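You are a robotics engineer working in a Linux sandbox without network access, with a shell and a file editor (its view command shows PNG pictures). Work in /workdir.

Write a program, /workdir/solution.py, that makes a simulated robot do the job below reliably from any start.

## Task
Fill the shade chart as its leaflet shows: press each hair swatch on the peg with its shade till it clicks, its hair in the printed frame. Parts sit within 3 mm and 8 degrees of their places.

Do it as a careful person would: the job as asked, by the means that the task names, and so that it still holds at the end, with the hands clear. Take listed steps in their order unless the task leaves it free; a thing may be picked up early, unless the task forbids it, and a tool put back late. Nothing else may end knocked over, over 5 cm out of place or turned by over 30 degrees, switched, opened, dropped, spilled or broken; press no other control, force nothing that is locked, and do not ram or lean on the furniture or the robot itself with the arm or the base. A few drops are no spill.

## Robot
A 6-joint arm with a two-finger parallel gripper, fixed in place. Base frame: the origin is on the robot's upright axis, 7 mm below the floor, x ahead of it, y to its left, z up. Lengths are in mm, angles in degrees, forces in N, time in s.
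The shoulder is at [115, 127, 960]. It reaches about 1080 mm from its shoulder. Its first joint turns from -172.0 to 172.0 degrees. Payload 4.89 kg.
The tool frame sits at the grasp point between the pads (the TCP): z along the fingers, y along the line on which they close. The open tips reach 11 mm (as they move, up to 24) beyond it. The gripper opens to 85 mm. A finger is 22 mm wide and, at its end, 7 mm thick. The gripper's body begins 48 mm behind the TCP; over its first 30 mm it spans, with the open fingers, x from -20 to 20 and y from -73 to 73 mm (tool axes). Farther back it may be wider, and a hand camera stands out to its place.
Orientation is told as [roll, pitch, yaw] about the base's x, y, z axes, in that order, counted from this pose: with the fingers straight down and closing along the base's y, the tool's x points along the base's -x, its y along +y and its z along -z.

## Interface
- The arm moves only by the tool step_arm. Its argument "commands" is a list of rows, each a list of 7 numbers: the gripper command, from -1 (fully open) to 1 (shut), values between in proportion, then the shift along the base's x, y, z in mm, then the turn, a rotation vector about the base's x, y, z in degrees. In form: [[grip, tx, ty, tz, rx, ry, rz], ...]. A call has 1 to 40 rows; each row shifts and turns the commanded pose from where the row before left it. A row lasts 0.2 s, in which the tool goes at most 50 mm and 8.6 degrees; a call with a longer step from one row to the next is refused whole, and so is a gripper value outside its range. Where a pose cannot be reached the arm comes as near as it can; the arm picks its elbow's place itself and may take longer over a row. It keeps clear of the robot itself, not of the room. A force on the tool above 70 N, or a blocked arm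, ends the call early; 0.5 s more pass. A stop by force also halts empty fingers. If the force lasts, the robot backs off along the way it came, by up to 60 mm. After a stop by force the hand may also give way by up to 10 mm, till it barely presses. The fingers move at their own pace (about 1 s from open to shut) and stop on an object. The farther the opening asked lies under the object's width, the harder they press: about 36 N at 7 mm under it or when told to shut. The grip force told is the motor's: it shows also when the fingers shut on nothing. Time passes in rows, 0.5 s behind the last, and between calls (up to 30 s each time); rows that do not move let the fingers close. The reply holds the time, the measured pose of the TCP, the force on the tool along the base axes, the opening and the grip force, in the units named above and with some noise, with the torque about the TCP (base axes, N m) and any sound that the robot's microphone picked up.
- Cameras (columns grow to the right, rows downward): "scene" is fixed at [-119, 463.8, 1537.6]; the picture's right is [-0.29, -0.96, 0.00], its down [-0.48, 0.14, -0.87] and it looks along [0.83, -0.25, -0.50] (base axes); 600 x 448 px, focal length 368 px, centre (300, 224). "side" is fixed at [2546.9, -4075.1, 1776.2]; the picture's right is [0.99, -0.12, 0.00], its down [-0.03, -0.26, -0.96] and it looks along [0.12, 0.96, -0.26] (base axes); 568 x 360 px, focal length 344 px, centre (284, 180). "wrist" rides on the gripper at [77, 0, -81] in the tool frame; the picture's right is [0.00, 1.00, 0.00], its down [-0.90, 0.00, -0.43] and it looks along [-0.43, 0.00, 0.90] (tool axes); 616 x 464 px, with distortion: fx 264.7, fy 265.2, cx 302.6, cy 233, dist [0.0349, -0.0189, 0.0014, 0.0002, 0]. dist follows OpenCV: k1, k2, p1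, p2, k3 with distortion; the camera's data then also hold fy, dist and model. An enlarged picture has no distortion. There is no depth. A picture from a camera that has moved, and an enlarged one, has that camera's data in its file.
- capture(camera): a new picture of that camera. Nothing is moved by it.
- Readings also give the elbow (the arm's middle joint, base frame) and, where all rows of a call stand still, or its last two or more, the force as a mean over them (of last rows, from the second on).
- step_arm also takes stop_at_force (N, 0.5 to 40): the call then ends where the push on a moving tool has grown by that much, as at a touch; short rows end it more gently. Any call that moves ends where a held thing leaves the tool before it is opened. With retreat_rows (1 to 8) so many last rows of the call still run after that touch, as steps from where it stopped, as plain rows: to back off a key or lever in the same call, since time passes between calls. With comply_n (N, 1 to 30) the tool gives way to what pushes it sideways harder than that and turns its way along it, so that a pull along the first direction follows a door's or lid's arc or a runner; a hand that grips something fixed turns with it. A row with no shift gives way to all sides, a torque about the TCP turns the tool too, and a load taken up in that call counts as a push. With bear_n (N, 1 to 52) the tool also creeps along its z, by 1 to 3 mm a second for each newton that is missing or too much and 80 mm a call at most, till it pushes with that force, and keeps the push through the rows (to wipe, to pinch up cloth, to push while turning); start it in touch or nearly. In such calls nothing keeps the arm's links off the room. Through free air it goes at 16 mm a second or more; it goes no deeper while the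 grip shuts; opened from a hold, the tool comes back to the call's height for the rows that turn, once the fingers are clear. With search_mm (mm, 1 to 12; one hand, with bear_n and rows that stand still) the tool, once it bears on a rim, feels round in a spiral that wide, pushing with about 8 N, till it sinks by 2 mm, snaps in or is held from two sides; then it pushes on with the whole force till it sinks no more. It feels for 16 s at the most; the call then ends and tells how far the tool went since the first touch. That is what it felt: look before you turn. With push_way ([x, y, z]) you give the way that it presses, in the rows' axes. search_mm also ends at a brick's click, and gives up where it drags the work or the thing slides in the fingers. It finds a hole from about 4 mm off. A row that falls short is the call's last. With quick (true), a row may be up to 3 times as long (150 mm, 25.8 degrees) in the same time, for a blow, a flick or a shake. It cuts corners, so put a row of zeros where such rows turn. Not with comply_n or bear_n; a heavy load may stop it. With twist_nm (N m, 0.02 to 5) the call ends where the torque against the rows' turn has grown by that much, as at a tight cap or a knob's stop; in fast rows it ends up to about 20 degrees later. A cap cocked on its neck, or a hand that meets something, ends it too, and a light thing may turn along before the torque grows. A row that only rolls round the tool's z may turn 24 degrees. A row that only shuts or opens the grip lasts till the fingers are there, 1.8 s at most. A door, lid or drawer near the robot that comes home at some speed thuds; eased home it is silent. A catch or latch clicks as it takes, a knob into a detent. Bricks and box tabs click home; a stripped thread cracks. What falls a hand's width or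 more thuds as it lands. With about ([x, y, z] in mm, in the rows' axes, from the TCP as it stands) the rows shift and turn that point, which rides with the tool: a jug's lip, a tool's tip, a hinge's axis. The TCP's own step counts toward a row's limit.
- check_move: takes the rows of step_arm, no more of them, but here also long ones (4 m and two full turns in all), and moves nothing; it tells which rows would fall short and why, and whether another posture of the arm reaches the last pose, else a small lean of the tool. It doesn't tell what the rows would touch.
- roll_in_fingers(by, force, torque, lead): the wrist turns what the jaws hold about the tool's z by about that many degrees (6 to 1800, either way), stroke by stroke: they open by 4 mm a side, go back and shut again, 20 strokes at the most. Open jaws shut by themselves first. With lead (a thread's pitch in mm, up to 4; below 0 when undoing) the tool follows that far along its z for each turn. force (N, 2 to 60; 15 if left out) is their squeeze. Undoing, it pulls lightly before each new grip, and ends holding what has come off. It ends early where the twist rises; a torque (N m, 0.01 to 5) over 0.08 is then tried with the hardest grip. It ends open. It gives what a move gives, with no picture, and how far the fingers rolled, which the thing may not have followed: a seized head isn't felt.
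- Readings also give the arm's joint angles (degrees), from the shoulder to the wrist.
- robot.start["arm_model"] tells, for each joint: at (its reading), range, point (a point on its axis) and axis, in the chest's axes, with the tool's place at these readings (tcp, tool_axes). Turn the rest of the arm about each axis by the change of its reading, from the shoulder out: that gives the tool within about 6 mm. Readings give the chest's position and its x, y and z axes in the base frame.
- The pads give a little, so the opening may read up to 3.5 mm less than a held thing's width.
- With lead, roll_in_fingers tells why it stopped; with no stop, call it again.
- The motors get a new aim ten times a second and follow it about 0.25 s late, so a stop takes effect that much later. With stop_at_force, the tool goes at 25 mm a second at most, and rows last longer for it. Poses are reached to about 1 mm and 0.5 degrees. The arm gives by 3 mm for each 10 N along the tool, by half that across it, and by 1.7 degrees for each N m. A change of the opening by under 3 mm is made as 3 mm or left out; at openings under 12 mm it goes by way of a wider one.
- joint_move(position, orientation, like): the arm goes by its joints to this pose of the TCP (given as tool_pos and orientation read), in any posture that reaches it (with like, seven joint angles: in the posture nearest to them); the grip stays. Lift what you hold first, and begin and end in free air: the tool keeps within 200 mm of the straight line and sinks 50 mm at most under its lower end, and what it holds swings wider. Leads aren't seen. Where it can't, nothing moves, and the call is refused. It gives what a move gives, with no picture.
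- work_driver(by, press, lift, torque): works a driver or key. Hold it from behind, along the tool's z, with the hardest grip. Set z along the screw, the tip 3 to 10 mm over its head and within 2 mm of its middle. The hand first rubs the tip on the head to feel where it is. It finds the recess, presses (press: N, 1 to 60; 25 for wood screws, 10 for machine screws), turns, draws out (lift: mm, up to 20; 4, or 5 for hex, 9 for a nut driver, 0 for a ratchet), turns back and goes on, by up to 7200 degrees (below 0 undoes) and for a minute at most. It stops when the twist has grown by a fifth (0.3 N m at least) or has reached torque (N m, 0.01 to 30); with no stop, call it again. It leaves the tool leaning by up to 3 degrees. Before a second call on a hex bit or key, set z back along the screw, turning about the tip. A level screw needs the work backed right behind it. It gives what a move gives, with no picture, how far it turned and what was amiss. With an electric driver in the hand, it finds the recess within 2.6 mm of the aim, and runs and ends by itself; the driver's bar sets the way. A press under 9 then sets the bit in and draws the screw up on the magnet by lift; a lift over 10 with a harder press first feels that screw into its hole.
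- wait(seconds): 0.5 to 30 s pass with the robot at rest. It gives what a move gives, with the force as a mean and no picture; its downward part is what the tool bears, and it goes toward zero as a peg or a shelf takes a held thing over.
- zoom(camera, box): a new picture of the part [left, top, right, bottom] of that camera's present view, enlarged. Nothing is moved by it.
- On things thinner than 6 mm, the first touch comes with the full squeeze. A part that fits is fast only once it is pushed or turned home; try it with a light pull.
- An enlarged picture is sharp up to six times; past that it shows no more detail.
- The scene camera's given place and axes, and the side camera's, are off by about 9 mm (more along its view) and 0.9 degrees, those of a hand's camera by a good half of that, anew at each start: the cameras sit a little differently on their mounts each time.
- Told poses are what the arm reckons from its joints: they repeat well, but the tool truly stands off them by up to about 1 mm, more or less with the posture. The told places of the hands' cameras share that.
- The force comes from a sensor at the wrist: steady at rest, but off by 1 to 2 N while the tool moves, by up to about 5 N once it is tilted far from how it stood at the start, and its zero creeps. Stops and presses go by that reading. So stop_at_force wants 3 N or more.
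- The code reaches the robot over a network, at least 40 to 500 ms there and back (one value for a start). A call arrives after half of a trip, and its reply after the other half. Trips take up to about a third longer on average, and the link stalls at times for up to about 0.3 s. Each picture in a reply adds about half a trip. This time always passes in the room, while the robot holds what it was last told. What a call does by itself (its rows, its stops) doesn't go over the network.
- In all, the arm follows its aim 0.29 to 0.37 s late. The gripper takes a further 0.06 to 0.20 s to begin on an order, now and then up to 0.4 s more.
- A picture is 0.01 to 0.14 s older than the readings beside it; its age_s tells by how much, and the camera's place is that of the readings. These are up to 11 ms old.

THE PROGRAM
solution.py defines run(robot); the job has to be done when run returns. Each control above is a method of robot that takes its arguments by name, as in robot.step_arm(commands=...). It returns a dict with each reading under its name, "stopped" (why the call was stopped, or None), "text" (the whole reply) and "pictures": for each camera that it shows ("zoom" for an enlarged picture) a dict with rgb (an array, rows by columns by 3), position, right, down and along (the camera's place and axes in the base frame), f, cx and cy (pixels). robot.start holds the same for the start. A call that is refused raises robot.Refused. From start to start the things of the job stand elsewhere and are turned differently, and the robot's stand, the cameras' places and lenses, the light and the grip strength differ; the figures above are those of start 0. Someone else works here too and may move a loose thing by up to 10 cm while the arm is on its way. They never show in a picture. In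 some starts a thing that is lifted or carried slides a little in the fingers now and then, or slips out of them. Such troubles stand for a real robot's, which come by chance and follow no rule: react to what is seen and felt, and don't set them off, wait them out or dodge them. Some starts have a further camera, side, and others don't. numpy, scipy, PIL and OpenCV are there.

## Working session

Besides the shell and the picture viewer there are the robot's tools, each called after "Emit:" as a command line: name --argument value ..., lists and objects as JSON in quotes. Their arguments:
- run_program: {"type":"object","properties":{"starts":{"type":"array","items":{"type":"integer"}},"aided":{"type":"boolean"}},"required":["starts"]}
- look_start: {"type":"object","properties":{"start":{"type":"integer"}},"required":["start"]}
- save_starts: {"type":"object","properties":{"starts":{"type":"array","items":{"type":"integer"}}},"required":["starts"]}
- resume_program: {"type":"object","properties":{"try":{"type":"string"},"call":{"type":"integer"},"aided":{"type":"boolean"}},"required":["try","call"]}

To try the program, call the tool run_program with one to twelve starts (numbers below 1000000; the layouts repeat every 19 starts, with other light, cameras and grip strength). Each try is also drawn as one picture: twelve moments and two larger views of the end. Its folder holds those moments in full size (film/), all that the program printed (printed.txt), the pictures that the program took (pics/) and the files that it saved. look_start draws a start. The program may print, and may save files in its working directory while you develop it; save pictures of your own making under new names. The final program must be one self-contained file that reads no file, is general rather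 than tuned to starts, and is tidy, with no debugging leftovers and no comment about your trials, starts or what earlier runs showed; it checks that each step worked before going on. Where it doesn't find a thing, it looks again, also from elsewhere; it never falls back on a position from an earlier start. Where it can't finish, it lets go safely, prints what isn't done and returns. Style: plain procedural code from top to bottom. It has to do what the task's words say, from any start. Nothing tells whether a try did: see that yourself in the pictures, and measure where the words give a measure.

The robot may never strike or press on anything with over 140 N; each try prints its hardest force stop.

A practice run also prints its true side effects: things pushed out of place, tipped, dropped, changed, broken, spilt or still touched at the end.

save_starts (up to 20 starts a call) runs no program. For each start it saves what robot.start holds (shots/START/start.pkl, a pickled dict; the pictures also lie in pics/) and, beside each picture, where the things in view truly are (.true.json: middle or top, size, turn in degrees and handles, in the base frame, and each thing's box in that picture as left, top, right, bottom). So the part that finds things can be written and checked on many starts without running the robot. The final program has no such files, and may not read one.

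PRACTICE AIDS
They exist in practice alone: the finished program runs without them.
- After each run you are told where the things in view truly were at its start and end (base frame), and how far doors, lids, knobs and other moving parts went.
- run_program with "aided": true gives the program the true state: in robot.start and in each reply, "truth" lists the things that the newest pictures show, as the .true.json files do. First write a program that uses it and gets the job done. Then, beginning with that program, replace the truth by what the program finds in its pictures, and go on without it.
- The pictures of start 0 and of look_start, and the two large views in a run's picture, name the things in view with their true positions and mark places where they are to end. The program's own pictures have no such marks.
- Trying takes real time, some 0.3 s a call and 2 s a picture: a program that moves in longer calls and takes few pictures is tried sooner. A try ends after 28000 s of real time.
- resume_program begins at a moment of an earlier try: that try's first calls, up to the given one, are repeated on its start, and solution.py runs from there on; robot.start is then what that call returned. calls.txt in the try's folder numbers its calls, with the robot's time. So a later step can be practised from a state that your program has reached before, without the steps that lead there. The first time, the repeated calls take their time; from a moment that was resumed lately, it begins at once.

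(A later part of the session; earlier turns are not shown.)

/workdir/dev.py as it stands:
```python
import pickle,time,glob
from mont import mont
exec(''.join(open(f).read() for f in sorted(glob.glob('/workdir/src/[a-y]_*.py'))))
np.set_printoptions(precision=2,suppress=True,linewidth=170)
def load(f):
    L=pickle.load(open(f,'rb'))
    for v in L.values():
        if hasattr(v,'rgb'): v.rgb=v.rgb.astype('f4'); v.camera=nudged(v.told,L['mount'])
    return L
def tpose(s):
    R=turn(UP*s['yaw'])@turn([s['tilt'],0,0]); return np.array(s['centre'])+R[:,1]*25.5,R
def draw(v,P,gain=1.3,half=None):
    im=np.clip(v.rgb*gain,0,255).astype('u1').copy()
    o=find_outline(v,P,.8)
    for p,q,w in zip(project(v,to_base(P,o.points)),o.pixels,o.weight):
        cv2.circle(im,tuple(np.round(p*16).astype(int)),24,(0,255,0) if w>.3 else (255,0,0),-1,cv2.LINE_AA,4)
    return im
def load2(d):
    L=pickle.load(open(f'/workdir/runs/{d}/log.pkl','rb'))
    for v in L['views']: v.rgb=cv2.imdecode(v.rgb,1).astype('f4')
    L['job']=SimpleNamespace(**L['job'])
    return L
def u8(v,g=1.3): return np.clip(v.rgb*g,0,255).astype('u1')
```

```bash
cd /workdir && sed -n 1,460p solution.py
```

```text
"""Fill the shade chart: press each hair swatch on the peg that has its shade.

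All seeing is done with the hand camera, which is first calibrated on the chart's printed frames.
A pose is a pair (position, rotation matrix) in the base frame. Lengths are in mm, angles in degrees.
"""
import re
from functools import cache
from itertools import product
from types import SimpleNamespace

import cv2
import numpy as np
from scipy.linalg import block_diag
from scipy.optimize import least_squares, linear_sum_assignment
from scipy.spatial.transform import Rotation

UP = np.array([0.0, 0.0, 1.0])
FINGERS_DOWN = np.diag([-1.0, 1.0, -1.0])

# The chart, seen from the middle of its face: x along the rows, y toward the title.
# The places are listed in the order of the leaflet's steps.
BOARD_HALF = np.array([135.0, 114.0])
BOARD_THICKNESS = 14.0
BOARD_BOX = np.array([[*-BOARD_HALF, -BOARD_THICKNESS], [*BOARD_HALF, 0.0]])
PEG_HEIGHT = 8.0
PEG_BOX = np.array([[-6.0, -3.0, 0.0], [6.0, 3.0, PEG_HEIGHT]])
PEGS = np.array([[x, y, 0.0] for y in (62.0, -34.0) for x in (-100.0, -50.0, 0.0, 50.0, 100.0)])
FRAME_FROM_PEG = np.array([0.0, -37.0, 0.0])
FRAME_HALF = np.array([12.6, 24.6])
CHIP_FROM_PEG = np.array([-15.5, 20.5, 0.0])
CHIP_HALF = np.array([6.5, 7.5])

# Each shade's code and the colour of its chip. Colours are shares of the chart's white.
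CHIP_COLOURS = {
    "1N": (0.23, 0.21, 0.22), "5N": (0.41, 0.30, 0.26), "6C": (0.86, 0.44, 0.24), "9G": (0.97, 0.76, 0.42),
    "10P": (1.14, 1.07, 0.98), "MINT": (0.30, 0.76, 0.54), "7R": (0.76, 0.23, 0.23), "5V": (0.47, 0.28, 0.57),
    "BLUE": (0.26, 0.39, 0.82), "PINK": (1.07, 0.45, 0.73),
}
TABLE_GREY = 0.65

# A swatch, seen from the middle of its block: the hair runs along -y, the code is on the +z face.
# A row of HAIR is a cross-section: y, half width, half thickness.
BLOCK_HALF = np.array([12.0, 9.0, 9.0])
BLOCK_ROUNDING = 1.5
HAIR = np.array([[-60.0, 4.7, 2.1], [-52.0, 8.3, 3.7], [-44.0, 10.6, 4.9], [-36.0, 11.55, 5.65],
                 [-27.0, 10.95, 5.75], [-18.0, 9.0, 5.25], [-9.0, 7.1, 4.35]])
HAIR_MIDDLE = np.array([0.0, -34.0, -3.4])
BLOCK_BOX = np.array([-BLOCK_HALF, BLOCK_HALF])
HAIR_BOX = np.array([[-11.0, -60.0, -9.0], [11.0, -9.0, 2.4]])
SWATCH_BOX = np.array([[-12.0, -60.0, -9.0], [12.0, 9.0, 9.0]])

# The leaflet's stand, seen from the middle of its front edge; its face leans back.
LEAFLET_SIZE = np.array([420.0, 193.0, 265.0])
LEAFLET_SLOPE = 62.0

# The arm: the first joint's axis at shoulder height, the wrist's offsets and how far it may stretch.
ARM_ROOT = np.array([60.0, 0.0, 960.0])
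TOOL_LENGTH = 242.0
WRIST_LINK = 100.0
WRIST_SIDE = 134.0
MAX_STRETCH = 810.0
MAX_ROLL = 170.0
ARM_GIVE = 0.3

# The hand behind its fingers, as boxes in the tool's axes: knuckles, camera, cable box and wrist.
HAND_BOXES = np.array([[[-20, -70, -78], [20, 70, -48]], [[-14, -45, -48], [14, 45, -20]],
                       [[60, -17, -115], [100, 17, -70]], [[-62, -40, -115], [60, 40, -72]],
                       [[-55, -55, -290], [55, 55, -115]]])
FINGER_LINK = 57.15
FULL_OPENING = 85.0

# How a swatch is taken, carried and set over its peg, and how far from the chart the hand may come low.
WORK_OPENING = 36.0
RELEASE_PLAY = 8
GRASP_DEPTH = 17.0
PITCHES = sorted({*range(-18, 19, 3), *range(-48, 49, 6)})
TIP_CLEARANCE = 2.2
CARRY_HEIGHT = 45.0
AIM_FROM_SEAT = np.array([0.0, -0.6, PEG_HEIGHT + 1.5])
WORK_RADIUS = 430.0

# The hand camera in the tool's axes, and a line of sight midway between the picture's top and the fingers.
CAMERA_PLACE = np.array([77.0, 0.0, -81.0])
CLEAR_SIGHT = np.array([-0.2, 0.0, 0.98])


# ---------------------------------------------------------------- geometry

def turn(vector):
    """The rotation matrix of a rotation vector."""
    return Rotation.from_rotvec(vector, degrees=True).as_matrix()


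def turn_vector(rotation):
    return Rotation.from_matrix(rotation).as_rotvec(degrees=True)


def heading(angle):
    return np.array([np.cos(np.radians(angle)), np.sin(np.radians(angle)), 0.0])


def bearing(vector):
    return np.degrees(np.arctan2(vector[1], vector[0]))


def wrap(angle):
    return (angle + 180.0) % 360.0 - 180.0


def unit(vectors):
    return vectors / np.maximum(np.linalg.norm(vectors, axis=-1, keepdims=True), 1e-9)


def to_base(pose, points):
    return pose[0] + np.asarray(points, float) @ pose[1].T


def to_local(pose, points):
    return (np.asarray(points, float) - pose[0]) @ pose[1]


def joined(pose, inner):
    """The base pose of a pose that is given in another's axes."""
    return to_base(pose, inner[0]), pose[1] @ inner[1]


def inverse(pose):
    return -pose[0] @ pose[1], pose[1].T


def offset_from(pose, other):
    """The shift and turn, in the pose's own axes, that lead from it to the other."""
    return np.append(to_local(pose, other[0]), turn_vector(pose[1].T @ other[1]))


def shifted(pose, shift):
    return pose[0] + shift, pose[1]


def nudged(pose, step):
    """The pose shifted by step[:3] and turned by step[3:], both in its own axes."""
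    return to_base(pose, step[:3]), pose[1] @ turn(step[3:])


def grid(xs, ys, z=0.0):
    x, y = np.meshgrid(xs, ys)
    return np.stack([x, y, np.full(x.shape, z)], axis=-1)


def box_points(box, spacing=np.inf):
    """Points that fill a box (low corner, high corner); just its corners if no spacing is given."""
    lines = [np.linspace(low, high, 2 + int((high - low) / spacing)) for low, high in zip(*box)]
    return np.stack(np.meshgrid(*lines), axis=-1).reshape(-1, 3)


def box_gaps(box, points):
    """How far each point lies outside a box; below 0 inside."""
    beyond = np.maximum(box[0] - points, points - box[1])
    return np.linalg.norm(np.maximum(beyond, 0), axis=-1) + np.minimum(beyond.max(axis=-1), 0)


def circle(middle, radius):
    return np.array([middle + radius * heading(angle) for angle in range(0, 360, 30)])


# ---------------------------------------------------------------- pictures

def make_view(picture, mount):
    told = picture["position"], np.column_stack([picture[axis] for axis in ("right", "down", "along")])
    return SimpleNamespace(rgb=picture["rgb"].astype(np.float32), told=told, camera=nudged(told, mount),
                           f=picture["f"], centre=np.array([picture["cx"], picture["cy"]]) - 0.5)


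def project(view, points):
    local = to_local(view.camera, points)
    return view.centre + view.f * local[..., :2] / np.maximum(local[..., 2:], 1.0)


def blurred(view, sigma):
    return SimpleNamespace(**{**vars(view), "rgb": cv2.GaussianBlur(view.rgb, (0, 0), sigma)})


def colours_at(view, points):
    """The picture's colours at a 2-D array of points; NaN outside the picture."""
    pixels = np.clip(project(view, points), -9, 9999).astype(np.float32)
    return cv2.remap(view.rgb, pixels, None, cv2.INTER_LINEAR, borderValue=(np.nan,) * 3)


def pixels_per_mm(view, point):
    return view.f / np.linalg.norm(point - view.camera[0])


def triangulate(views, pixels):
    """The points where the rays of matching pixels in two views meet, and by how much the rays miss."""
    first, second = (np.insert((np.asarray(own) - view.centre) / view.f, 2, 1.0, axis=-1) @ view.camera[1].T
                     for view, own in zip(views, pixels))
    normal, baseline = np.cross(first, second), views[1].camera[0] - views[0].camera[0]
    depth = (np.cross(baseline, second) * normal).sum(axis=-1) / ((normal ** 2).sum(axis=-1) + 1e-12)
    return views[0].camera[0] + first * depth[..., None], np.abs(unit(normal) @ baseline)


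# ---------------------------------------------------------------- the chart

def chart_drawing(cell, seated):
    """A coarse drawing of the chart, its seated swatches and a margin of table; the rows run along +y."""
    half = np.array([150, 130])
    patches = [(np.zeros(3), BOARD_HALF, 0.25), (np.array([0, -8, 0]), (132, 103), 1.0)]
    for peg, (shade, colour) in zip(PEGS, CHIP_COLOURS.items()):
        chip = peg + CHIP_FROM_PEG
        patches += [(peg, (6, 3), 0.2), (chip, CHIP_HALF, colour), (chip + (22, 0, 0), (11, 5), 0.7)]
        if shade in seated:
            patches.append((peg + HAIR_MIDDLE, (9, 25), colour))
    drawing = np.full((2 * half[1], 2 * half[0], 3), TABLE_GREY, np.float32)
    for middle, size, colour in patches:
        (left, low), (right, high) = np.round([half + middle[:2] - size, half + middle[:2] + size]).astype(int)
        drawing[low:high, left:right] = colour
    drawing = cv2.resize(drawing, None, fx=1 / cell, fy=1 / cell, interpolation=cv2.INTER_AREA)
    return cv2.GaussianBlur(drawing, (0, 0), 0.7)


def spot_board(view, near, radius, yaws, seated=()):
    """The chart's rough pose on the level of a point and within a radius of it, with the match's score."""
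    drawing = chart_drawing(5, seated)
    rows, columns = drawing.shape[:2]
    points = grid(*[np.arange(-radius - 150.0, radius + 150.0, 5.0)] * 2)
    soft = blurred(view, 3.0 * pixels_per_mm(view, near))
    grey = np.median(view.rgb, axis=(0, 1)) + 1.0
    best = None, -2.0
    for yaw in yaws:
        plane = near, turn(UP * yaw)
        flat = np.nan_to_num(colours_at(soft, to_base(plane, points)) / grey, nan=1.0)
        _, score, _, (column, row) = cv2.minMaxLoc(cv2.matchTemplate(flat, drawing, cv2.TM_CCOEFF_NORMED))
        if score > best[1]:
            middle = (points[row, column] + points[row + rows - 1, column + columns - 1]) / 2
            best = (to_base(plane, middle), plane[1]), score
    return best


def frame_marks():
    """Points on the straight parts of the printed frames, and the directions across the lines there."""
    marks = [([side * FRAME_HALF[0], y, 0], [1, 0, 0]) for side in (-1, 1) for y in (-14, -5, 5, 14)]
    marks += [([x, side * FRAME_HALF[1], 0], [0, 1, 0]) for side in (-1, 1) for x in (-3, 3)]
    points, across = np.array(marks, float).transpose(1, 0, 2)
    return (PEGS[:, None] + FRAME_FROM_PEG + points).reshape(-1, 3), np.tile(across, (len(PEGS), 1))


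def find_frame_lines(view, board, within):
    """The frame marks whose thin dark line shows near where it is expected: marks, pixels, pixel normals."""
    points, across = frame_marks()
    along = np.cross(across, UP)
    line = max(1.0, 2.0 / pixels_per_mm(view, board[0]))
    step = line / 8
    offsets = np.arange(-within - line, within + line, step)
    scans = points[:, None] + across[:, None] * offsets[:, None]
    grey = np.mean([colours_at(view, to_base(board, scans + along[:, None] * t)).mean(axis=2)
                    for t in np.linspace(-2, 2, 7)], axis=0)
    grey = cv2.GaussianBlur(grey, (11, 1), 2.0)
    depth = np.nan_to_num(1.0 - grey[:, 8:-8] / (np.minimum(grey[:, :-16], grey[:, 16:]) + 1.0))
    rows = np.flatnonzero(depth.max(axis=1) > 0.06)
    window = depth[rows].argmax(axis=1)[:, None] + np.arange(17)
    profile = grey[rows[:, None], window]
    weight = np.maximum(np.minimum(profile[:, :1], profile[:, -1:]) - profile, 0.0) ** 2 + 1e-6
    found = points[rows] + across[rows] * ((weight * offsets[window]).sum(axis=1) / weight.sum(axis=1))[:, None]
    pixels = project(view, to_base(board, found))
    tangent = unit(project(view, to_base(board, found + along[rows])) - pixels)
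    return points[rows], pixels, tangent[:, ::-1] * (1, -1)


def line_misfits(view, board, lines):
    marks, pixels, normals = lines
    return ((project(view, to_base(board, marks)) - pixels) * normals).sum(axis=1) / pixels_per_mm(view, board[0])


def fit_board(view, board):
    """Refine the chart's pose as one view sees it. Returns the pose and the frame lines that agree with it."""
    for within in (6.0, 3.0, 1.0):
        lines = find_frame_lines(view, board, within)
        stiffness = np.array([0.02, 0.02, 0.02, within, within, 0.1])
        step = least_squares(lambda x: np.append(line_misfits(view, nudged(board, x), lines), stiffness * x),
                             np.zeros(6), loss="cauchy", f_scale=within / 6).x
        board = nudged(board, step)
    agree = np.abs(line_misfits(view, board, lines)) < 0.4
    return board, [part[agree] for part in lines]


def solve_mount(sightings, board):
    """The camera's offset from its told pose and the level chart's pose, from (view, frame lines) pairs."""
    def misfits(x):
        for view, _ in sightings:
            view.camera = nudged(view.told, x[:6])
        pose = x[6:9], turn(UP * x[9])
        return np.concatenate([line_misfits(view, pose, lines) for view, lines in sightings] + [0.02 * x[:6]])

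    x = least_squares(misfits, np.r_[np.zeros(6), board[0], bearing(board[1][:, 0])]).x
    return x[:6], (x[6:9], turn(UP * x[9])), np.std(misfits(x))


def read_shades(views, board):
    """The shade of each place on the chart, from its chip, and how far off the worst chip's colour is."""
    def colours(view, offset):
        patches = PEGS[:, None] + offset + box_points([(-3, -3, 0), (3, 3, 0)], 1)
        return np.median(np.nan_to_num(colours_at(view, to_base(board, patches))), axis=1)

    chips = np.median([colours(view, CHIP_FROM_PEG) / (colours(view, FRAME_FROM_PEG) + 1.0) for view in views], axis=0)
    gaps = np.linalg.norm(chips[:, None] - np.array(list(CHIP_COLOURS.values())), axis=2)
    places, columns = linear_sum_assignment(gaps ** 2)
    return [list(CHIP_COLOURS)[column] for column in columns], gaps[places, columns].max()


# ---------------------------------------------------------------- the leaflet

def stereo_points(views):
    """The points of fine detail that two views both show."""
    sift = cv2.SIFT_create(contrastThreshold=0.02)
    keys, codes = zip(*[sift.detectAndCompute(cv2.normalize(view.rgb.mean(axis=2), None, 0, 255, cv2.NORM_MINMAX,
                                                            cv2.CV_8U), None) for view in views])
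    if not all(keys):
        return np.empty((0, 3))
    pairs = cv2.BFMatcher(crossCheck=True).match(*codes)
    points, misses = triangulate(views, ([keys[0][pair.queryIdx].pt for pair in pairs],
                                         [keys[1][pair.trainIdx].pt for pair in pairs]))
    return points[misses < 2.0]


def fit_leaflet(points, table):
    """The pose of the leaflet whose sloping face holds the most of the points, or None."""
    points = points[np.abs(points[:, 2] - table - 20 - LEAFLET_SIZE[2] / 2) < LEAFLET_SIZE[2] / 2 - 15]
    best = 40, None
    for yaw in range(0, 360 if len(points) else 0):
        local = to_local((UP * table, turn(UP * yaw)), points)
        front = local[:, 1] - local[:, 2] / np.tan(np.radians(LEAFLET_SLOPE))
        together = np.abs(front[:, None] - front) < 4.0
        face = together[together.sum(axis=1).argmax()]
        if face.sum() > best[0]:
            along = local[face, 0]
            covered = np.abs(along - along[:, None] - LEAFLET_SIZE[0] / 2) <= LEAFLET_SIZE[0] / 2
            along = along[covered[covered.sum(axis=1).argmax()]]
            middle = turn(UP * yaw) @ [(along.min() + along.max()) / 2, np.median(front[face]), table]
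            best = face.sum(), (middle, turn(UP * yaw)) if np.ptp(along) > LEAFLET_SIZE[0] - 60 else None
    return best[1]


# ---------------------------------------------------------------- the swatches

def hair_section(y):
    return [np.interp(y, HAIR[:, 0], HAIR[:, column]) for column in (1, 2)]


def hair_surface(y, angle):
    width, thickness = hair_section(y)
    return np.stack(np.broadcast_arrays(width * np.cos(angle), y, HAIR_MIDDLE[2] + thickness * np.sin(angle)), axis=-1)


def hair_outline(eye):
    """Points on the hair's outline and root as seen from eye, and the directions across the outline there."""
    y, angle = np.meshgrid(np.arange(-56.5, -11.0, 2.0), np.radians(np.arange(0, 360, 3)), indexing="ij")
    points = hair_surface(y, angle)
    normals = unit(np.cross(hair_surface(y + 0.1, angle) - points, hair_surface(y, angle + 0.01) - points))
    facing = ((eye - points) * normals).sum(axis=-1) > 0
    rim = facing != np.roll(facing, 1, axis=1)
    around = np.radians(np.arange(0, 360, 15))
    root = hair_surface(HAIR[-1, 0], around)
    root_normals = unit(np.cross(eye - root, hair_surface(HAIR[-1, 0], around + 0.01) - root))
    shows = facing[-1, ::5] & (unit(eye)[1] < -0.3)
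    tip = hair_surface(HAIR[0, 0], np.radians([50, 70, 90, 110, 130]) * np.sign((HAIR[0, 0] - eye[1]) * -eye[2]))
    return (np.vstack([points[rim], root[shows], tip]),
            np.vstack([normals[rim], root_normals[shows], np.tile([0.0, -1.0, 0.0], (len(tip), 1))]))


def block_outline(eye):
    """Points on the block's outline as seen from eye, and the outward directions there."""
    points, normals = [], []
    for along, first, second in (np.roll(np.eye(3), k, axis=0) for k in range(3)):
        for a, b in ((first, second), (first, -second), (-first, second), (-first, -second)):
            edge = (a + b) * (BLOCK_HALF - BLOCK_ROUNDING)
            if ((eye - edge) @ a > 0) != ((eye - edge) @ b > 0):
                normal = unit(np.cross(along, eye - edge))
                normal *= np.sign(normal @ (a + b))
                points += [edge + BLOCK_ROUNDING * normal + t * along * BLOCK_HALF for t in np.linspace(-0.8, 0.8, 9)]
                normals += [normal] * 9
    return np.array(points), np.array(normals)


def inside_swatch(points):
    width, thickness = hair_section(points[..., 1])
    in_hair = np.hypot(points[..., 0] / width, (points[..., 2] - HAIR_MIDDLE[2]) / thickness) < 0.95
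    in_block = (np.abs(points) < BLOCK_HALF - 0.6).all(axis=-1)
    return in_block | (in_hair & (points[..., 1] > HAIR[0, 0] + 1) & (points[..., 1] < 0))


def find_outline(view, swatch, within):
    """Look for the nearest clear edge across each visible point of a swatch's expected outline."""
    eye = to_local(swatch, view.camera[0])
    block, hair = block_outline(eye), hair_outline(eye)
    points, normals = np.vstack([block[0], hair[0]]), np.vstack([block[1], hair[1]])
    on_block = np.arange(len(points)) < len(block[0])
    sight = unit(eye - points)
    shows = ~inside_swatch(points[:, None] + sight[:, None] * np.arange(2.0, 60.0, 2.0)[:, None]).any(axis=1)
    normals = unit(normals - sight * (normals * sight).sum(axis=1, keepdims=True))
    points, normals, on_block = points[shows], normals[shows], on_block[shows]

    scale = pixels_per_mm(view, swatch[0])
    pixels = project(view, to_base(swatch, points))
    across = project(view, to_base(swatch, points + normals)) - pixels
    along = project(view, to_base(swatch, points + np.cross(normals, sight[shows]))) - pixels
    step = max(0.4, within / 3, 1.5 / scale) / 5
    offsets = step * np.arange(-int(within / step) - 6, int(within / step) + 7)
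    scans = pixels[:, None] + across[:, None] * offsets[:, None]
    rgb = np.mean([cv2.remap(view.rgb, (scans + t * along[:, None]).astype(np.float32), None, cv2.INTER_LINEAR,
                             borderValue=(np.nan,) * 3) for t in np.linspace(-0.8, 0.8, 7)], axis=0)
    grey = rgb.mean(axis=2, keepdims=True)
    # Brightness counts for less on the hair, whose strands are light and dark.
    brightness = grey / (grey.mean(axis=1, keepdims=True) + 20.0) * np.where(on_block, 1.0, 0.4)[:, None, None]
    tones = np.concatenate([brightness, 3.0 * (rgb - grey) / (grey + 20.0)], axis=2)
    count = len(offsets) - 10
    change = sum(tones[:, k:k + count] - tones[:, 10 - k:10 - k + count] for k in (0, 1, 2, 2, 3, 3, 4, 4)) / 8
    contrast = np.nan_to_num(np.linalg.norm(change, axis=2))
    before, here, after = contrast[:, :-2], contrast[:, 1:-1], contrast[:, 2:]
    # Edges that are dark on the block's side count for little: they are mostly its printed code.
    enough = np.where(on_block[:, None], np.where(change[:, 1:-1, 0] < 0, 0.1, 0.25), 0.6)
    merit = np.minimum(here, enough) * (1 - 0.5 * (offsets[6:-6] / within) ** 2) * (here >= np.maximum(before, after))
    pick = np.arange(len(points)), merit.argmax(axis=1)
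    fraction = (after - before)[pick] / np.maximum(2 * (2 * here - before - after)[pick], 1e-6)
    offset = offsets[6:-6][pick[1]] + step * np.clip(fraction, -0.5, 0.5)
    return SimpleNamespace(points=points, on_block=on_block, pixels=pixels + across * offset[:, None],
                           normals=unit(along)[:, ::-1] * (1, -1) / scale, weight=np.minimum(merit[pick] / 0.15, 1.0))


def outline_misfits(view, swatch, outline):
    return ((project(view, to_base(swatch, outline.points)) - outline.pixels) * outline.normals).sum(axis=1)


def outline_shares(views, swatch):
    """The shares of the block's and of the hair's outline that show just where a pose has them."""
    found, on_block = [], []
    for view in views:
        outline = find_outline(view, swatch, 0.8)
        tolerance = max(0.6, 0.8 / pixels_per_mm(view, swatch[0]))
        found.append((np.abs(outline_misfits(view, swatch, outline)) < tolerance) & (outline.weight > 0.3))
        on_block.append(outline.on_block)
    found, on_block = np.concatenate(found), np.concatenate(on_block)
    return [found[part].sum() / max(part.sum(), 10) for part in (on_block, ~on_block)]


def fit_swatch(views, guess, stiffness, passes=(4.0, 3.0, 1.5, 0.8)):
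    """Fit a swatch to its outline. The stiffness matrix resists its shifts and turns, in its own axes.

    Returns the pose and the share of the outline that was found.
    """
    step = np.zeros(6)
    for within in passes:
        outlines = [find_outline(view, nudged(guess, step), within) for view in views]
        weight = np.concatenate([outline.weight for outline in outlines])

        def misfits(x):
            pose = nudged(guess, x)
            return np.concatenate([outline_misfits(view, pose, outline) for view, outline in zip(views, outlines)])

        start = misfits(step)
        slopes = np.column_stack([(misfits(step + 0.01 * axis) - start) / 0.01 for axis in np.eye(6)])
```

Emit:
run_program --starts '[120,121,122,123,124,125,126,127,128,129]'

```text
start 120: the program ran to its end; ended at 442 s after 243 calls; force stops 0; side effects: none; picture: runs/028_start120/film.png
truly, at the start (base frame, mm): shade chart board middle [287.0, 769.0, 742.0], turned 8.0 degrees; hair swatch middle [492.0, 744.0, 740.0], turned -179.0 degrees; hair swatch middle [15.0, 986.0, 740.0], turned -171.0 degrees; hair swatch middle [564.0, 850.0, 740.0], turned 173.0 degrees; hair swatch middle [72.0, 853.0, 740.0], turned 121.0 degrees; hair swatch middle [247.0, 573.0, 740.0], turned -12.0 degrees; hair swatch middle [405.0, 561.0, 740.0], turned -111.0 degrees; hair swatch middle [18.0, 604.0, 740.0], turned 164.0 degrees; hair swatch middle [102.0, 764.0, 740.0], turned -2.0 degrees; hair swatch middle [510.0, 620.0, 740.0], turned 167.0 degrees; hair swatch middle [42.0, 709.0, 740.0], turned 14.0 degrees
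truly, at the end (base frame, mm): shade chart board middle [288.0, 768.0, 742.0], turned 8.0 degrees; hair swatch middle [183.0, 791.0, 755.0], turned 7.0 degrees; hair swatch middle [233.0, 798.0, 755.0], turned 8.0 degrees; hair swatch middle [283.0, 805.0, 755.0], turned 7.0 degrees; hair swatch middle [332.0, 811.0, 755.0], turned 7.0 degrees; hair swatch middle [382.0, 818.0, 755.0], turned 7.0 degrees; hair swatch middle [196.0, 696.0, 755.0], turned 7.0 degrees; hair swatch middle [246.0, 703.0, 755.0], turned 8.0 degrees; hair swatch middle [295.0, 710.0, 755.0], turned 7.0 degrees; hair swatch middle [345.0, 716.0, 755.0], turned 7.0 degrees; hair swatch middle [394.0, 723.0, 755.0], turned 7.0 degrees; shade chart leaflet middle [313.0, 1019.0, 864.0], turned -2.0 degrees
The chart is filled.

start 121: the program ran to its end; ended at 412 s after 243 calls; force stops 0; side effects: none; picture: runs/028_start121/film.png
truly, at the start (base frame, mm): shade chart board middle [623.0, 299.0, 759.0], turned -45.0 degrees; hair swatch middle [835.0, 205.0, 757.0], turned 51.0 degrees; hair swatch middle [496.0, 436.0, 757.0], turned -60.0 degrees; hair swatch middle [578.0, 61.0, 757.0], turned -119.0 degrees; hair swatch middle [384.0, 290.0, 757.0], turned -59.0 degrees; hair swatch middle [928.0, 167.0, 757.0], turned -1.0 degrees; hair swatch middle [809.0, 87.0, 757.0], turned 155.0 degrees; hair swatch middle [564.0, 599.0, 757.0], turned 67.0 degrees; hair swatch middle [428.0, 379.0, 757.0], turned -16.0 degrees; hair swatch middle [668.0, 82.0, 757.0], turned 90.0 degrees; hair swatch middle [456.0, 500.0, 757.0], turned -174.0 degrees; shade chart leaflet middle [825.0, 441.0, 881.0], turned -46.0 degrees
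truly, at the end (base frame, mm): shade chart board middle [623.0, 299.0, 759.0], turned -45.0 degrees; hair swatch middle [578.0, 395.0, 771.0], turned -45.0 degrees; hair swatch middle [613.0, 360.0, 771.0], turned -45.0 degrees; hair swatch middle [649.0, 325.0, 771.0], turned -44.0 degrees; hair swatch middle [684.0, 289.0, 771.0], turned -44.0 degrees; hair swatch middle [720.0, 254.0, 771.0], turned -45.0 degrees; hair swatch middle [510.0, 327.0, 771.0], turned -44.0 degrees; hair swatch middle [546.0, 292.0, 771.0], turned -45.0 degrees; hair swatch middle [581.0, 257.0, 771.0], turned -44.0 degrees; hair swatch middle [617.0, 221.0, 771.0], turned -44.0 degrees; hair swatch middle [652.0, 186.0, 771.0], turned -45.0 degrees; shade chart leaflet middle [825.0, 441.0, 881.0], turned -46.0 degrees
The grip on swatch 1N missed.
The chart is filled.

start 122: the program ran to its end; ended at 443 s after 266 calls; force stops 0; side effects: none; picture: runs/028_start122/film.png
truly, at the start (base frame, mm): shade chart board middle [336.0, 626.0, 754.0], turned -7.0 degrees; hair swatch middle [533.0, 695.0, 752.0], turned 17.0 degrees; hair swatch middle [128.0, 741.0, 752.0], turned -112.0 degrees; hair swatch middle [651.0, 680.0, 752.0], turned 73.0 degrees; hair swatch middle [157.0, 643.0, 752.0], turned 164.0 degrees; hair swatch middle [661.0, 791.0, 752.0], turned -70.0 degrees; hair swatch middle [309.0, 460.0, 752.0], turned -62.0 degrees; hair swatch middle [120.0, 495.0, 752.0], turned -26.0 degrees; hair swatch middle [82.0, 832.0, 752.0], turned -77.0 degrees; hair swatch middle [551.0, 488.0, 752.0], turned -7.0 degrees; hair swatch middle [64.0, 607.0, 752.0], turned -89.0 degrees
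truly, at the end (base frame, mm): shade chart board middle [339.0, 622.0, 754.0], turned -8.0 degrees; hair swatch middle [245.0, 673.0, 767.0], turned -8.0 degrees; hair swatch middle [295.0, 666.0, 767.0], turned -9.0 degrees; hair swatch middle [344.0, 659.0, 767.0], turned -8.0 degrees; hair swatch middle [394.0, 651.0, 767.0], turned -8.0 degrees; hair swatch middle [444.0, 644.0, 767.0], turned -8.0 degrees; hair swatch middle [231.0, 578.0, 767.0], turned -8.0 degrees; hair swatch middle [281.0, 571.0, 767.0], turned -9.0 degrees; hair swatch middle [330.0, 564.0, 767.0], turned -8.0 degrees; hair swatch middle [379.0, 556.0, 767.0], turned -9.0 degrees; hair swatch middle [429.0, 549.0, 767.0], turned -9.0 degrees; shade chart leaflet middle [355.0, 892.0, 876.0], turned -5.0 degrees
Swatch PINK slipped out of the fingers.
The chart is filled.

start 123: the program ran to its end; ended at 443 s after 245 calls; force stops 0; side effects: none; picture: runs/028_start123/film.png
truly, at the start (base frame, mm): shade chart board middle [298.0, 736.0, 752.0], turned 1.0 degrees; hair swatch middle [512.0, 665.0, 750.0], turned 103.0 degrees; hair swatch middle [43.0, 806.0, 750.0], turned 175.0 degrees; hair swatch middle [209.0, 526.0, 750.0], turned -165.0 degrees; hair swatch middle [590.0, 612.0, 750.0], turned 110.0 degrees; hair swatch middle [298.0, 550.0, 750.0], turned 82.0 degrees; hair swatch middle [96.0, 612.0, 750.0], turned -104.0 degrees; hair swatch middle [502.0, 562.0, 750.0], turned -71.0 degrees; hair swatch middle [135.0, 525.0, 750.0], turned 121.0 degrees
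truly, at the end (base frame, mm): shade chart board middle [299.0, 735.0, 752.0], turned 1.0 degrees; hair swatch middle [199.0, 770.0, 765.0], turned 2.0 degrees; hair swatch middle [249.0, 771.0, 765.0], turned 1.0 degrees; hair swatch middle [298.0, 771.0, 765.0], turned 1.0 degrees; hair swatch middle [349.0, 772.0, 765.0], turned 2.0 degrees; hair swatch middle [399.0, 773.0, 765.0], turned 2.0 degrees; hair swatch middle [200.0, 674.0, 765.0], turned 2.0 degrees; hair swatch middle [250.0, 675.0, 765.0], turned 1.0 degrees; hair swatch middle [300.0, 676.0, 765.0], turned 2.0 degrees; hair swatch middle [350.0, 676.0, 765.0], turned 1.0 degrees; hair swatch middle [400.0, 677.0, 765.0], turned 2.0 degrees; shade chart leaflet middle [258.0, 983.0, 874.0], turned 6.0 degrees
The chart is filled.

start 124: the program ran to its end; ended at 450 s after 245 calls; force stops 0; side effects: none; picture: runs/028_start124/film.png
truly, at the start (base frame, mm): shade chart board middle [688.0, 359.0, 741.0], turned -46.0 degrees; hair swatch middle [846.0, 183.0, 739.0], turned 15.0 degrees; hair swatch middle [581.0, 646.0, 739.0], turned 158.0 degrees; hair swatch middle [480.0, 272.0, 739.0], turned 47.0 degrees; hair swatch middle [766.0, 35.0, 739.0], turned 37.0 degrees; hair swatch middle [775.0, 140.0, 739.0], turned 87.0 degrees; hair swatch middle [533.0, 563.0, 739.0], turned 65.0 degrees; hair swatch middle [458.0, 487.0, 739.0], turned -4.0 degrees; hair swatch middle [393.0, 333.0, 739.0], turned 36.0 degrees
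truly, at the end (base frame, mm): shade chart board middle [688.0, 359.0, 741.0], turned -46.0 degrees; hair swatch middle [645.0, 456.0, 753.0], turned -45.0 degrees; hair swatch middle [680.0, 420.0, 753.0], turned -46.0 degrees; hair swatch middle [715.0, 384.0, 753.0], turned -45.0 degrees; hair swatch middle [749.0, 348.0, 753.0], turned -45.0 degrees; hair swatch middle [784.0, 312.0, 753.0], turned -46.0 degrees; hair swatch middle [576.0, 389.0, 753.0], turned -46.0 degrees; hair swatch middle [611.0, 353.0, 753.0], turned -46.0 degrees; hair swatch middle [645.0, 317.0, 753.0], turned -46.0 degrees; hair swatch middle [681.0, 281.0, 753.0], turned -45.0 degrees; hair swatch middle [715.0, 246.0, 753.0], turned -46.0 degrees; shade chart leaflet middle [853.0, 543.0, 863.0], turned -42.0 degrees
The chart is filled.

start 125: the program ran to its end; ended at 455 s after 265 calls; force stops 0; side effects: none; picture: runs/028_start125/film.png
truly, at the start (base frame, mm): shade chart board middle [246.0, 675.0, 748.0], turned 96.0 degrees; hair swatch middle [440.0, 737.0, 746.0], turned -17.0 degrees; hair swatch middle [-17.0, 754.0, 746.0], turned -162.0 degrees; hair swatch middle [76.0, 598.0, 746.0], turned 96.0 degrees; hair swatch middle [-31.0, 629.0, 746.0], turned -161.0 degrees; hair swatch middle [61.0, 762.0, 746.0], turned 31.0 degrees; hair swatch middle [14.0, 524.0, 746.0], turned 16.0 degrees
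truly, at the end (base frame, mm): shade chart board middle [247.0, 672.0, 748.0], turned 96.0 degrees; hair swatch middle [221.0, 569.0, 760.0], turned 96.0 degrees; hair swatch middle [216.0, 619.0, 760.0], turned 96.0 degrees; hair swatch middle [211.0, 669.0, 760.0], turned 96.0 degrees; hair swatch middle [206.0, 719.0, 760.0], turned 96.0 degrees; hair swatch middle [201.0, 768.0, 760.0], turned 96.0 degrees; hair swatch middle [317.0, 579.0, 760.0], turned 96.0 degrees; hair swatch middle [312.0, 629.0, 760.0], turned 96.0 degrees; hair swatch middle [306.0, 679.0, 760.0], turned 96.0 degrees; hair swatch middle [301.0, 728.0, 760.0], turned 96.0 degrees; hair swatch middle [296.0, 778.0, 760.0], turned 96.0 degrees; shade chart leaflet middle [212.0, 984.0, 870.0], turned 5.0 degrees
Swatch 1N slipped out of the fingers.
The chart is filled.

start 126: the program ran to its end; ended at 499 s after 279 calls; force stops 0; side effects: none; picture: runs/028_start126/film.png
truly, at the start (base frame, mm): shade chart board middle [389.0, 766.0, 757.0], turned -8.0 degrees; hair swatch middle [658.0, 825.0, 754.0], turned 172.0 degrees; hair swatch middle [153.0, 971.0, 754.0], turned 69.0 degrees; hair swatch middle [484.0, 575.0, 754.0], turned -99.0 degrees; hair swatch middle [261.0, 586.0, 754.0], turned 58.0 degrees; hair swatch middle [349.0, 586.0, 754.0], turned -94.0 degrees; hair swatch middle [680.0, 665.0, 754.0], turned 131.0 degrees; hair swatch middle [165.0, 797.0, 754.0], turned 177.0 degrees; hair swatch middle [182.0, 687.0, 754.0], turned 155.0 degrees; hair swatch middle [582.0, 680.0, 754.0], turned -172.0 degrees; hair swatch middle [183.0, 888.0, 754.0], turned -10.0 degrees
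truly, at the end (base frame, mm): shade chart board middle [390.0, 766.0, 757.0], turned -8.0 degrees; hair swatch middle [296.0, 817.0, 769.0], turned -9.0 degrees; hair swatch middle [346.0, 810.0, 769.0], turned -8.0 degrees; hair swatch middle [395.0, 802.0, 769.0], turned -8.0 degrees; hair swatch middle [445.0, 795.0, 769.0], turned -8.0 degrees; hair swatch middle [494.0, 788.0, 769.0], turned -8.0 degrees; hair swatch middle [283.0, 722.0, 769.0], turned -8.0 degrees; hair swatch middle [332.0, 715.0, 769.0], turned -8.0 degrees; hair swatch middle [382.0, 707.0, 769.0], turned -8.0 degrees; hair swatch middle [431.0, 700.0, 769.0], turned -9.0 degrees; hair swatch middle [481.0, 693.0, 769.0], turned -8.0 degrees; shade chart leaflet middle [438.0, 999.0, 879.0], turned -6.0 degrees
The grip on swatch 10P missed.
The chart is filled.

start 127: the program ran to its end; ended at 442 s after 252 calls; force stops 0; side effects: none; picture: runs/028_start127/film.png
truly, at the start (base frame, mm): shade chart board middle [284.0, 585.0, 755.0], turned 92.0 degrees; hair swatch middle [488.0, 718.0, 753.0], turned -170.0 degrees; hair swatch middle [48.0, 556.0, 753.0], turned 140.0 degrees; hair swatch middle [537.0, 650.0, 753.0], turned 88.0 degrees; hair swatch middle [136.0, 589.0, 753.0], turned -2.0 degrees; hair swatch middle [525.0, 551.0, 753.0], turned -56.0 degrees; hair swatch middle [653.0, 575.0, 753.0], turned -114.0 degrees; hair swatch middle [92.0, 778.0, 753.0], turned -132.0 degrees; hair swatch middle [361.0, 759.0, 753.0], turned -105.0 degrees; hair swatch middle [591.0, 882.0, 753.0], turned 165.0 degrees; hair swatch middle [80.0, 662.0, 753.0], turned -110.0 degrees
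truly, at the end (base frame, mm): shade chart board middle [285.0, 585.0, 755.0], turned 92.0 degrees; hair swatch middle [251.0, 484.0, 768.0], turned 91.0 degrees; hair swatch middle [249.0, 534.0, 768.0], turned 91.0 degrees; hair swatch middle [248.0, 584.0, 768.0], turned 92.0 degrees; hair swatch middle [246.0, 634.0, 768.0], turned 91.0 degrees; hair swatch middle [245.0, 684.0, 768.0], turned 92.0 degrees; hair swatch middle [347.0, 487.0, 768.0], turned 92.0 degrees; hair swatch middle [345.0, 537.0, 768.0], turned 92.0 degrees; hair swatch middle [344.0, 587.0, 768.0], turned 92.0 degrees; hair swatch middle [342.0, 636.0, 768.0], turned 91.0 degrees; hair swatch middle [341.0, 686.0, 768.0], turned 92.0 degrees; shade chart leaflet middle [224.0, 928.0, 877.0], turned 0.0 degrees
The chart is filled.

start 128: the program ran to its end; ended at 419 s after 234 calls; force stops 0; side effects: none; picture: runs/028_start128/film.png
truly, at the start (base frame, mm): shade chart board middle [671.0, -86.0, 748.0], turned -128.0 degrees; hair swatch middle [485.0, -205.0, 745.0], turned -4.0 degrees; hair swatch middle [624.0, 109.0, 745.0], turned -31.0 degrees; hair swatch middle [399.0, -139.0, 745.0], turned 149.0 degrees; hair swatch middle [662.0, 198.0, 745.0], turned 113.0 degrees; hair swatch middle [515.0, 12.0, 745.0], turned -80.0 degrees; hair swatch middle [548.0, -408.0, 745.0], turned -110.0 degrees; hair swatch middle [857.0, 117.0, 745.0], turned 66.0 degrees; hair swatch middle [768.0, 96.0, 745.0], turned -37.0 degrees; hair swatch middle [440.0, -378.0, 745.0], turned -90.0 degrees; hair swatch middle [756.0, 193.0, 745.0], turned 53.0 degrees
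truly, at the end (base frame, mm): shade chart board middle [671.0, -86.0, 748.0], turned -129.0 degrees; hair swatch middle [762.0, -30.0, 760.0], turned -129.0 degrees; hair swatch middle [731.0, -70.0, 760.0], turned -129.0 degrees; hair swatch middle [700.0, -109.0, 760.0], turned -129.0 degrees; hair swatch middle [669.0, -148.0, 760.0], turned -129.0 degrees; hair swatch middle [637.0, -187.0, 760.0], turned -128.0 degrees; hair swatch middle [687.0, 29.0, 760.0], turned -128.0 degrees; hair swatch middle [656.0, -10.0, 760.0], turned -129.0 degrees; hair swatch middle [625.0, -49.0, 760.0], turned -129.0 degrees; hair swatch middle [593.0, -88.0, 760.0], turned -128.0 degrees; hair swatch middle [562.0, -127.0, 760.0], turned -128.0 degrees; shade chart leaflet middle [840.0, -256.0, 870.0], turned -127.0 degrees
The chart is filled.

start 129: the program ran to its end; ended at 455 s after 251 calls; force stops 0; side effects: none; picture: runs/028_start129/film.png
truly, at the start (base frame, mm): shade chart board middle [432.0, 634.0, 742.0], turned -8.0 degrees; hair swatch middle [689.0, 577.0, 739.0], turned 125.0 degrees; hair swatch middle [252.0, 738.0, 739.0], turned 92.0 degrees; hair swatch middle [502.0, 436.0, 739.0], turned -30.0 degrees; hair swatch middle [253.0, 482.0, 739.0], turned -171.0 degrees; hair swatch middle [779.0, 528.0, 739.0], turned 166.0 degrees; hair swatch middle [626.0, 632.0, 739.0], turned 161.0 degrees; hair swatch middle [201.0, 857.0, 739.0], turned 158.0 degrees; hair swatch middle [193.0, 656.0, 739.0], turned -35.0 degrees; hair swatch middle [426.0, 454.0, 739.0], turned 158.0 degrees; hair swatch middle [156.0, 514.0, 739.0], turned 154.0 degrees
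truly, at the end (base frame, mm): shade chart board middle [433.0, 633.0, 742.0], turned -8.0 degrees; hair swatch middle [339.0, 684.0, 754.0], turned -8.0 degrees; hair swatch middle [388.0, 677.0, 754.0], turned -9.0 degrees; hair swatch middle [438.0, 670.0, 754.0], turned -8.0 degrees; hair swatch middle [487.0, 662.0, 754.0], turned -9.0 degrees; hair swatch middle [537.0, 655.0, 754.0], turned -8.0 degrees; hair swatch middle [325.0, 589.0, 754.0], turned -8.0 degrees; hair swatch middle [375.0, 582.0, 754.0], turned -8.0 degrees; hair swatch middle [424.0, 575.0, 754.0], turned -8.0 degrees; hair swatch middle [474.0, 567.0, 754.0], turned -8.0 degrees; hair swatch middle [523.0, 560.0, 754.0], turned -8.0 degrees; shade chart leaflet middle [483.0, 868.0, 863.0], turned -6.0 degrees
The chart is filled.
```

```bash
cd /workdir && cat t7.py; ls runs/028_start120 runs/028_start120/film | head -40; ls runs/028_start120/pics | tail -5; cat runs/028_start120/printed.txt
```

```text
from dev import *
import json
from PIL import Image
def view(f):
    j=json.load(open(f[:-4]+'.json')); j={k:np.array(v) for k,v in j.items()}; j['rgb']=np.array(Image.open(f).convert('RGB')); return make_view(j,np.zeros(6))
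ims=[]
for d in sorted(glob.glob('runs/02[56]*')):
    fs=sorted(glob.glob(d+'/pics/*_zoom.png'))
    im=np.array(Image.open(fs[-11]).convert('RGB'))[::-1,::-1]; im=np.clip(im*(200/np.percentile(im,90)),0,255).astype('u1').copy()
    cv2.putText(im,d[-3:],(5,40),0,1.4,(255,255,0),3); ims.append(im)
mont(ims,'m_end.png',5,0.62)
runs/028_start120:
calls.txt
film
film.png
pics
printed.txt
solution.py

runs/028_start120/film:
00_0s.png
01_26s.png
02_44s.png
03_75s.png
04_101s.png
05_128s.png
06_158s.png
07_199s.png
08_250s.png
09_314s.png
10_374s.png
11_442s.png
281_zoom.png
282_zoom.json
282_zoom.png
283_zoom.json
283_zoom.png
The chart is filled.
```

View /workdir/runs/028_start122/film.png

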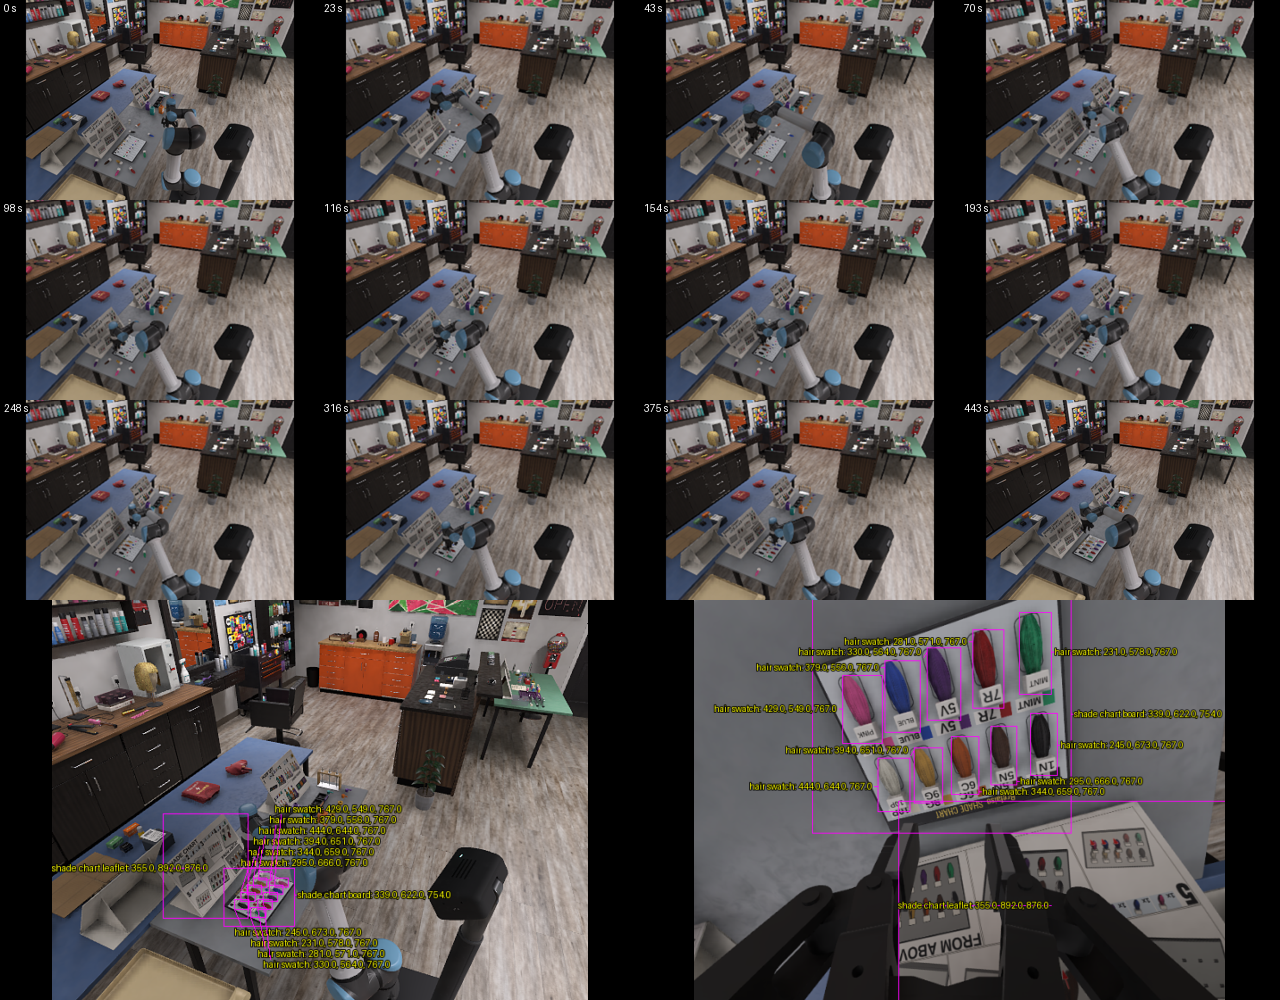

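```bash
cd /workdir && cp solution.py final_v2.py && sed -i "s#runs/02\[56\]\*#runs/028*#" t7.py && python3 t7.py; cmp solution.py runs/028_start120/solution.py && echo same
cat > chk.py <<'E'
import numpy as np
D={
120:((288,768,742,8),[(183,791,755,7),(233,798,755,8),(283,805,755,7),(332,811,755,7),(382,818,755,7),(196,696,755,7),(246,703,755,8),(295,710,755,7),(345,716,755,7),(394,723,755,7)]),
121:((623,299,759,-45),[(578,395,771,-45),(613,360,771,-45),(649,325,771,-44),(684,289,771,-44),(720,254,771,-45),(510,327,771,-44),(546,292,771,-45),(581,257,771,-44),(617,221,771,-44),(652,186,771,-45)]),
122:((339,622,754,-8),[(245,673,767,-8),(295,666,767,-9),(344,659,767,-8),(394,651,767,-8),(444,644,767,-8),(231,578,767,-8),(281,571,767,-9),(330,564,767,-8),(379,556,767,-9),(429,549,767,-9)]),
123:((299,735,752,1),[(199,770,765,2),(249,771,765,1),(298,771,765,1),(349,772,765,2),(399,773,765,2),(200,674,765,2),(250,675,765,1),(300,676,765,2),(350,676,765,1),(400,677,765,2)]),
124:((688,359,741,-46),[(645,456,753,-45),(680,420,753,-46),(715,384,753,-45),(749,348,753,-45),(784,312,753,-46),(576,389,753,-46),(611,353,753,-46),(645,317,753,-46),(681,281,753,-45),(715,246,753,-46)]),
125:((247,672,748,96),[(221,569,760,96),(216,619,760,96),(211,669,760,96),(206,719,760,96),(201,768,760,96),(317,579,760,96),(312,629,760,96),(306,679,760,96),(301,728,760,96),(296,778,760,96)]),
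126:((390,766,757,-8),[(296,817,769,-9),(346,810,769,-8),(395,802,769,-8),(445,795,769,-8),(494,788,769,-8),(283,722,769,-8),(332,715,769,-8),(382,707,769,-8),(431,700,769,-9),(481,693,769,-8)]),
127:((285,585,755,92),[(251,484,768,91),(249,534,768,91),(248,584,768,92),(246,634,768,91),(245,684,768,92),(347,487,768,92),(345,537,768,92),(344,587,768,92),(342,636,768,91),(341,686,768,92)]),
128:((671,-86,748,-129),[(762,-30,760,-129),(731,-70,760,-129),(700,-109,760,-129),(669,-148,760,-129),(637,-187,760,-128),(687,29,760,-128),(656,-10,760,-129),(625,-49,760,-129),(593,-88,760,-128),(562,-127,760,-128)]),
129:((433,633,742,-8),[(339,684,754,-8),(388,677,754,-9),(438,670,754,-8),(487,662,754,-9),(537,655,754,-8),(325,589,754,-8),(375,582,754,-8),(424,575,754,-8),(474,567,754,-8),(523,560,754,-8)]),
}
def report(D):
    want=np.array([[x,y-25.5] for y in (62,-34) for x in (-100,-50,0,50,100)])
    for k,(b,s) in D.items():
        b=np.array(b,float); s=np.array(s,float); a=np.radians(b[3]); R=np.array([[np.cos(a),-np.sin(a)],[np.sin(a),np.cos(a)]])
        e=(s[:,:2]-b[:2])@R-want
        print(k,'max off %.1f mm'%np.linalg.norm(e,axis=1).max(),'turn %.0f'%np.abs((s[:,3]-b[3]+180)%360-180).max(),'height',set(s[:,2]-b[2]))
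if __name__=='__main__': report(D)
E
python3 chk.py
```

```text
same
120 max off 1.6 mm turn 1 height {np.float64(13.0)}
121 max off 0.9 mm turn 1 height {np.float64(12.0)}
122 max off 1.2 mm turn 1 height {np.float64(13.0)}
123 max off 0.7 mm turn 1 height {np.float64(13.0)}
124 max off 1.3 mm turn 1 height {np.float64(12.0)}
125 max off 1.2 mm turn 0 height {np.float64(12.0)}
126 max off 1.0 mm turn 1 height {np.float64(12.0)}
127 max off 1.3 mm turn 1 height {np.float64(13.0)}
128 max off 1.3 mm turn 1 height {np.float64(12.0)}
129 max off 1.2 mm turn 1 height {np.float64(12.0)}
```

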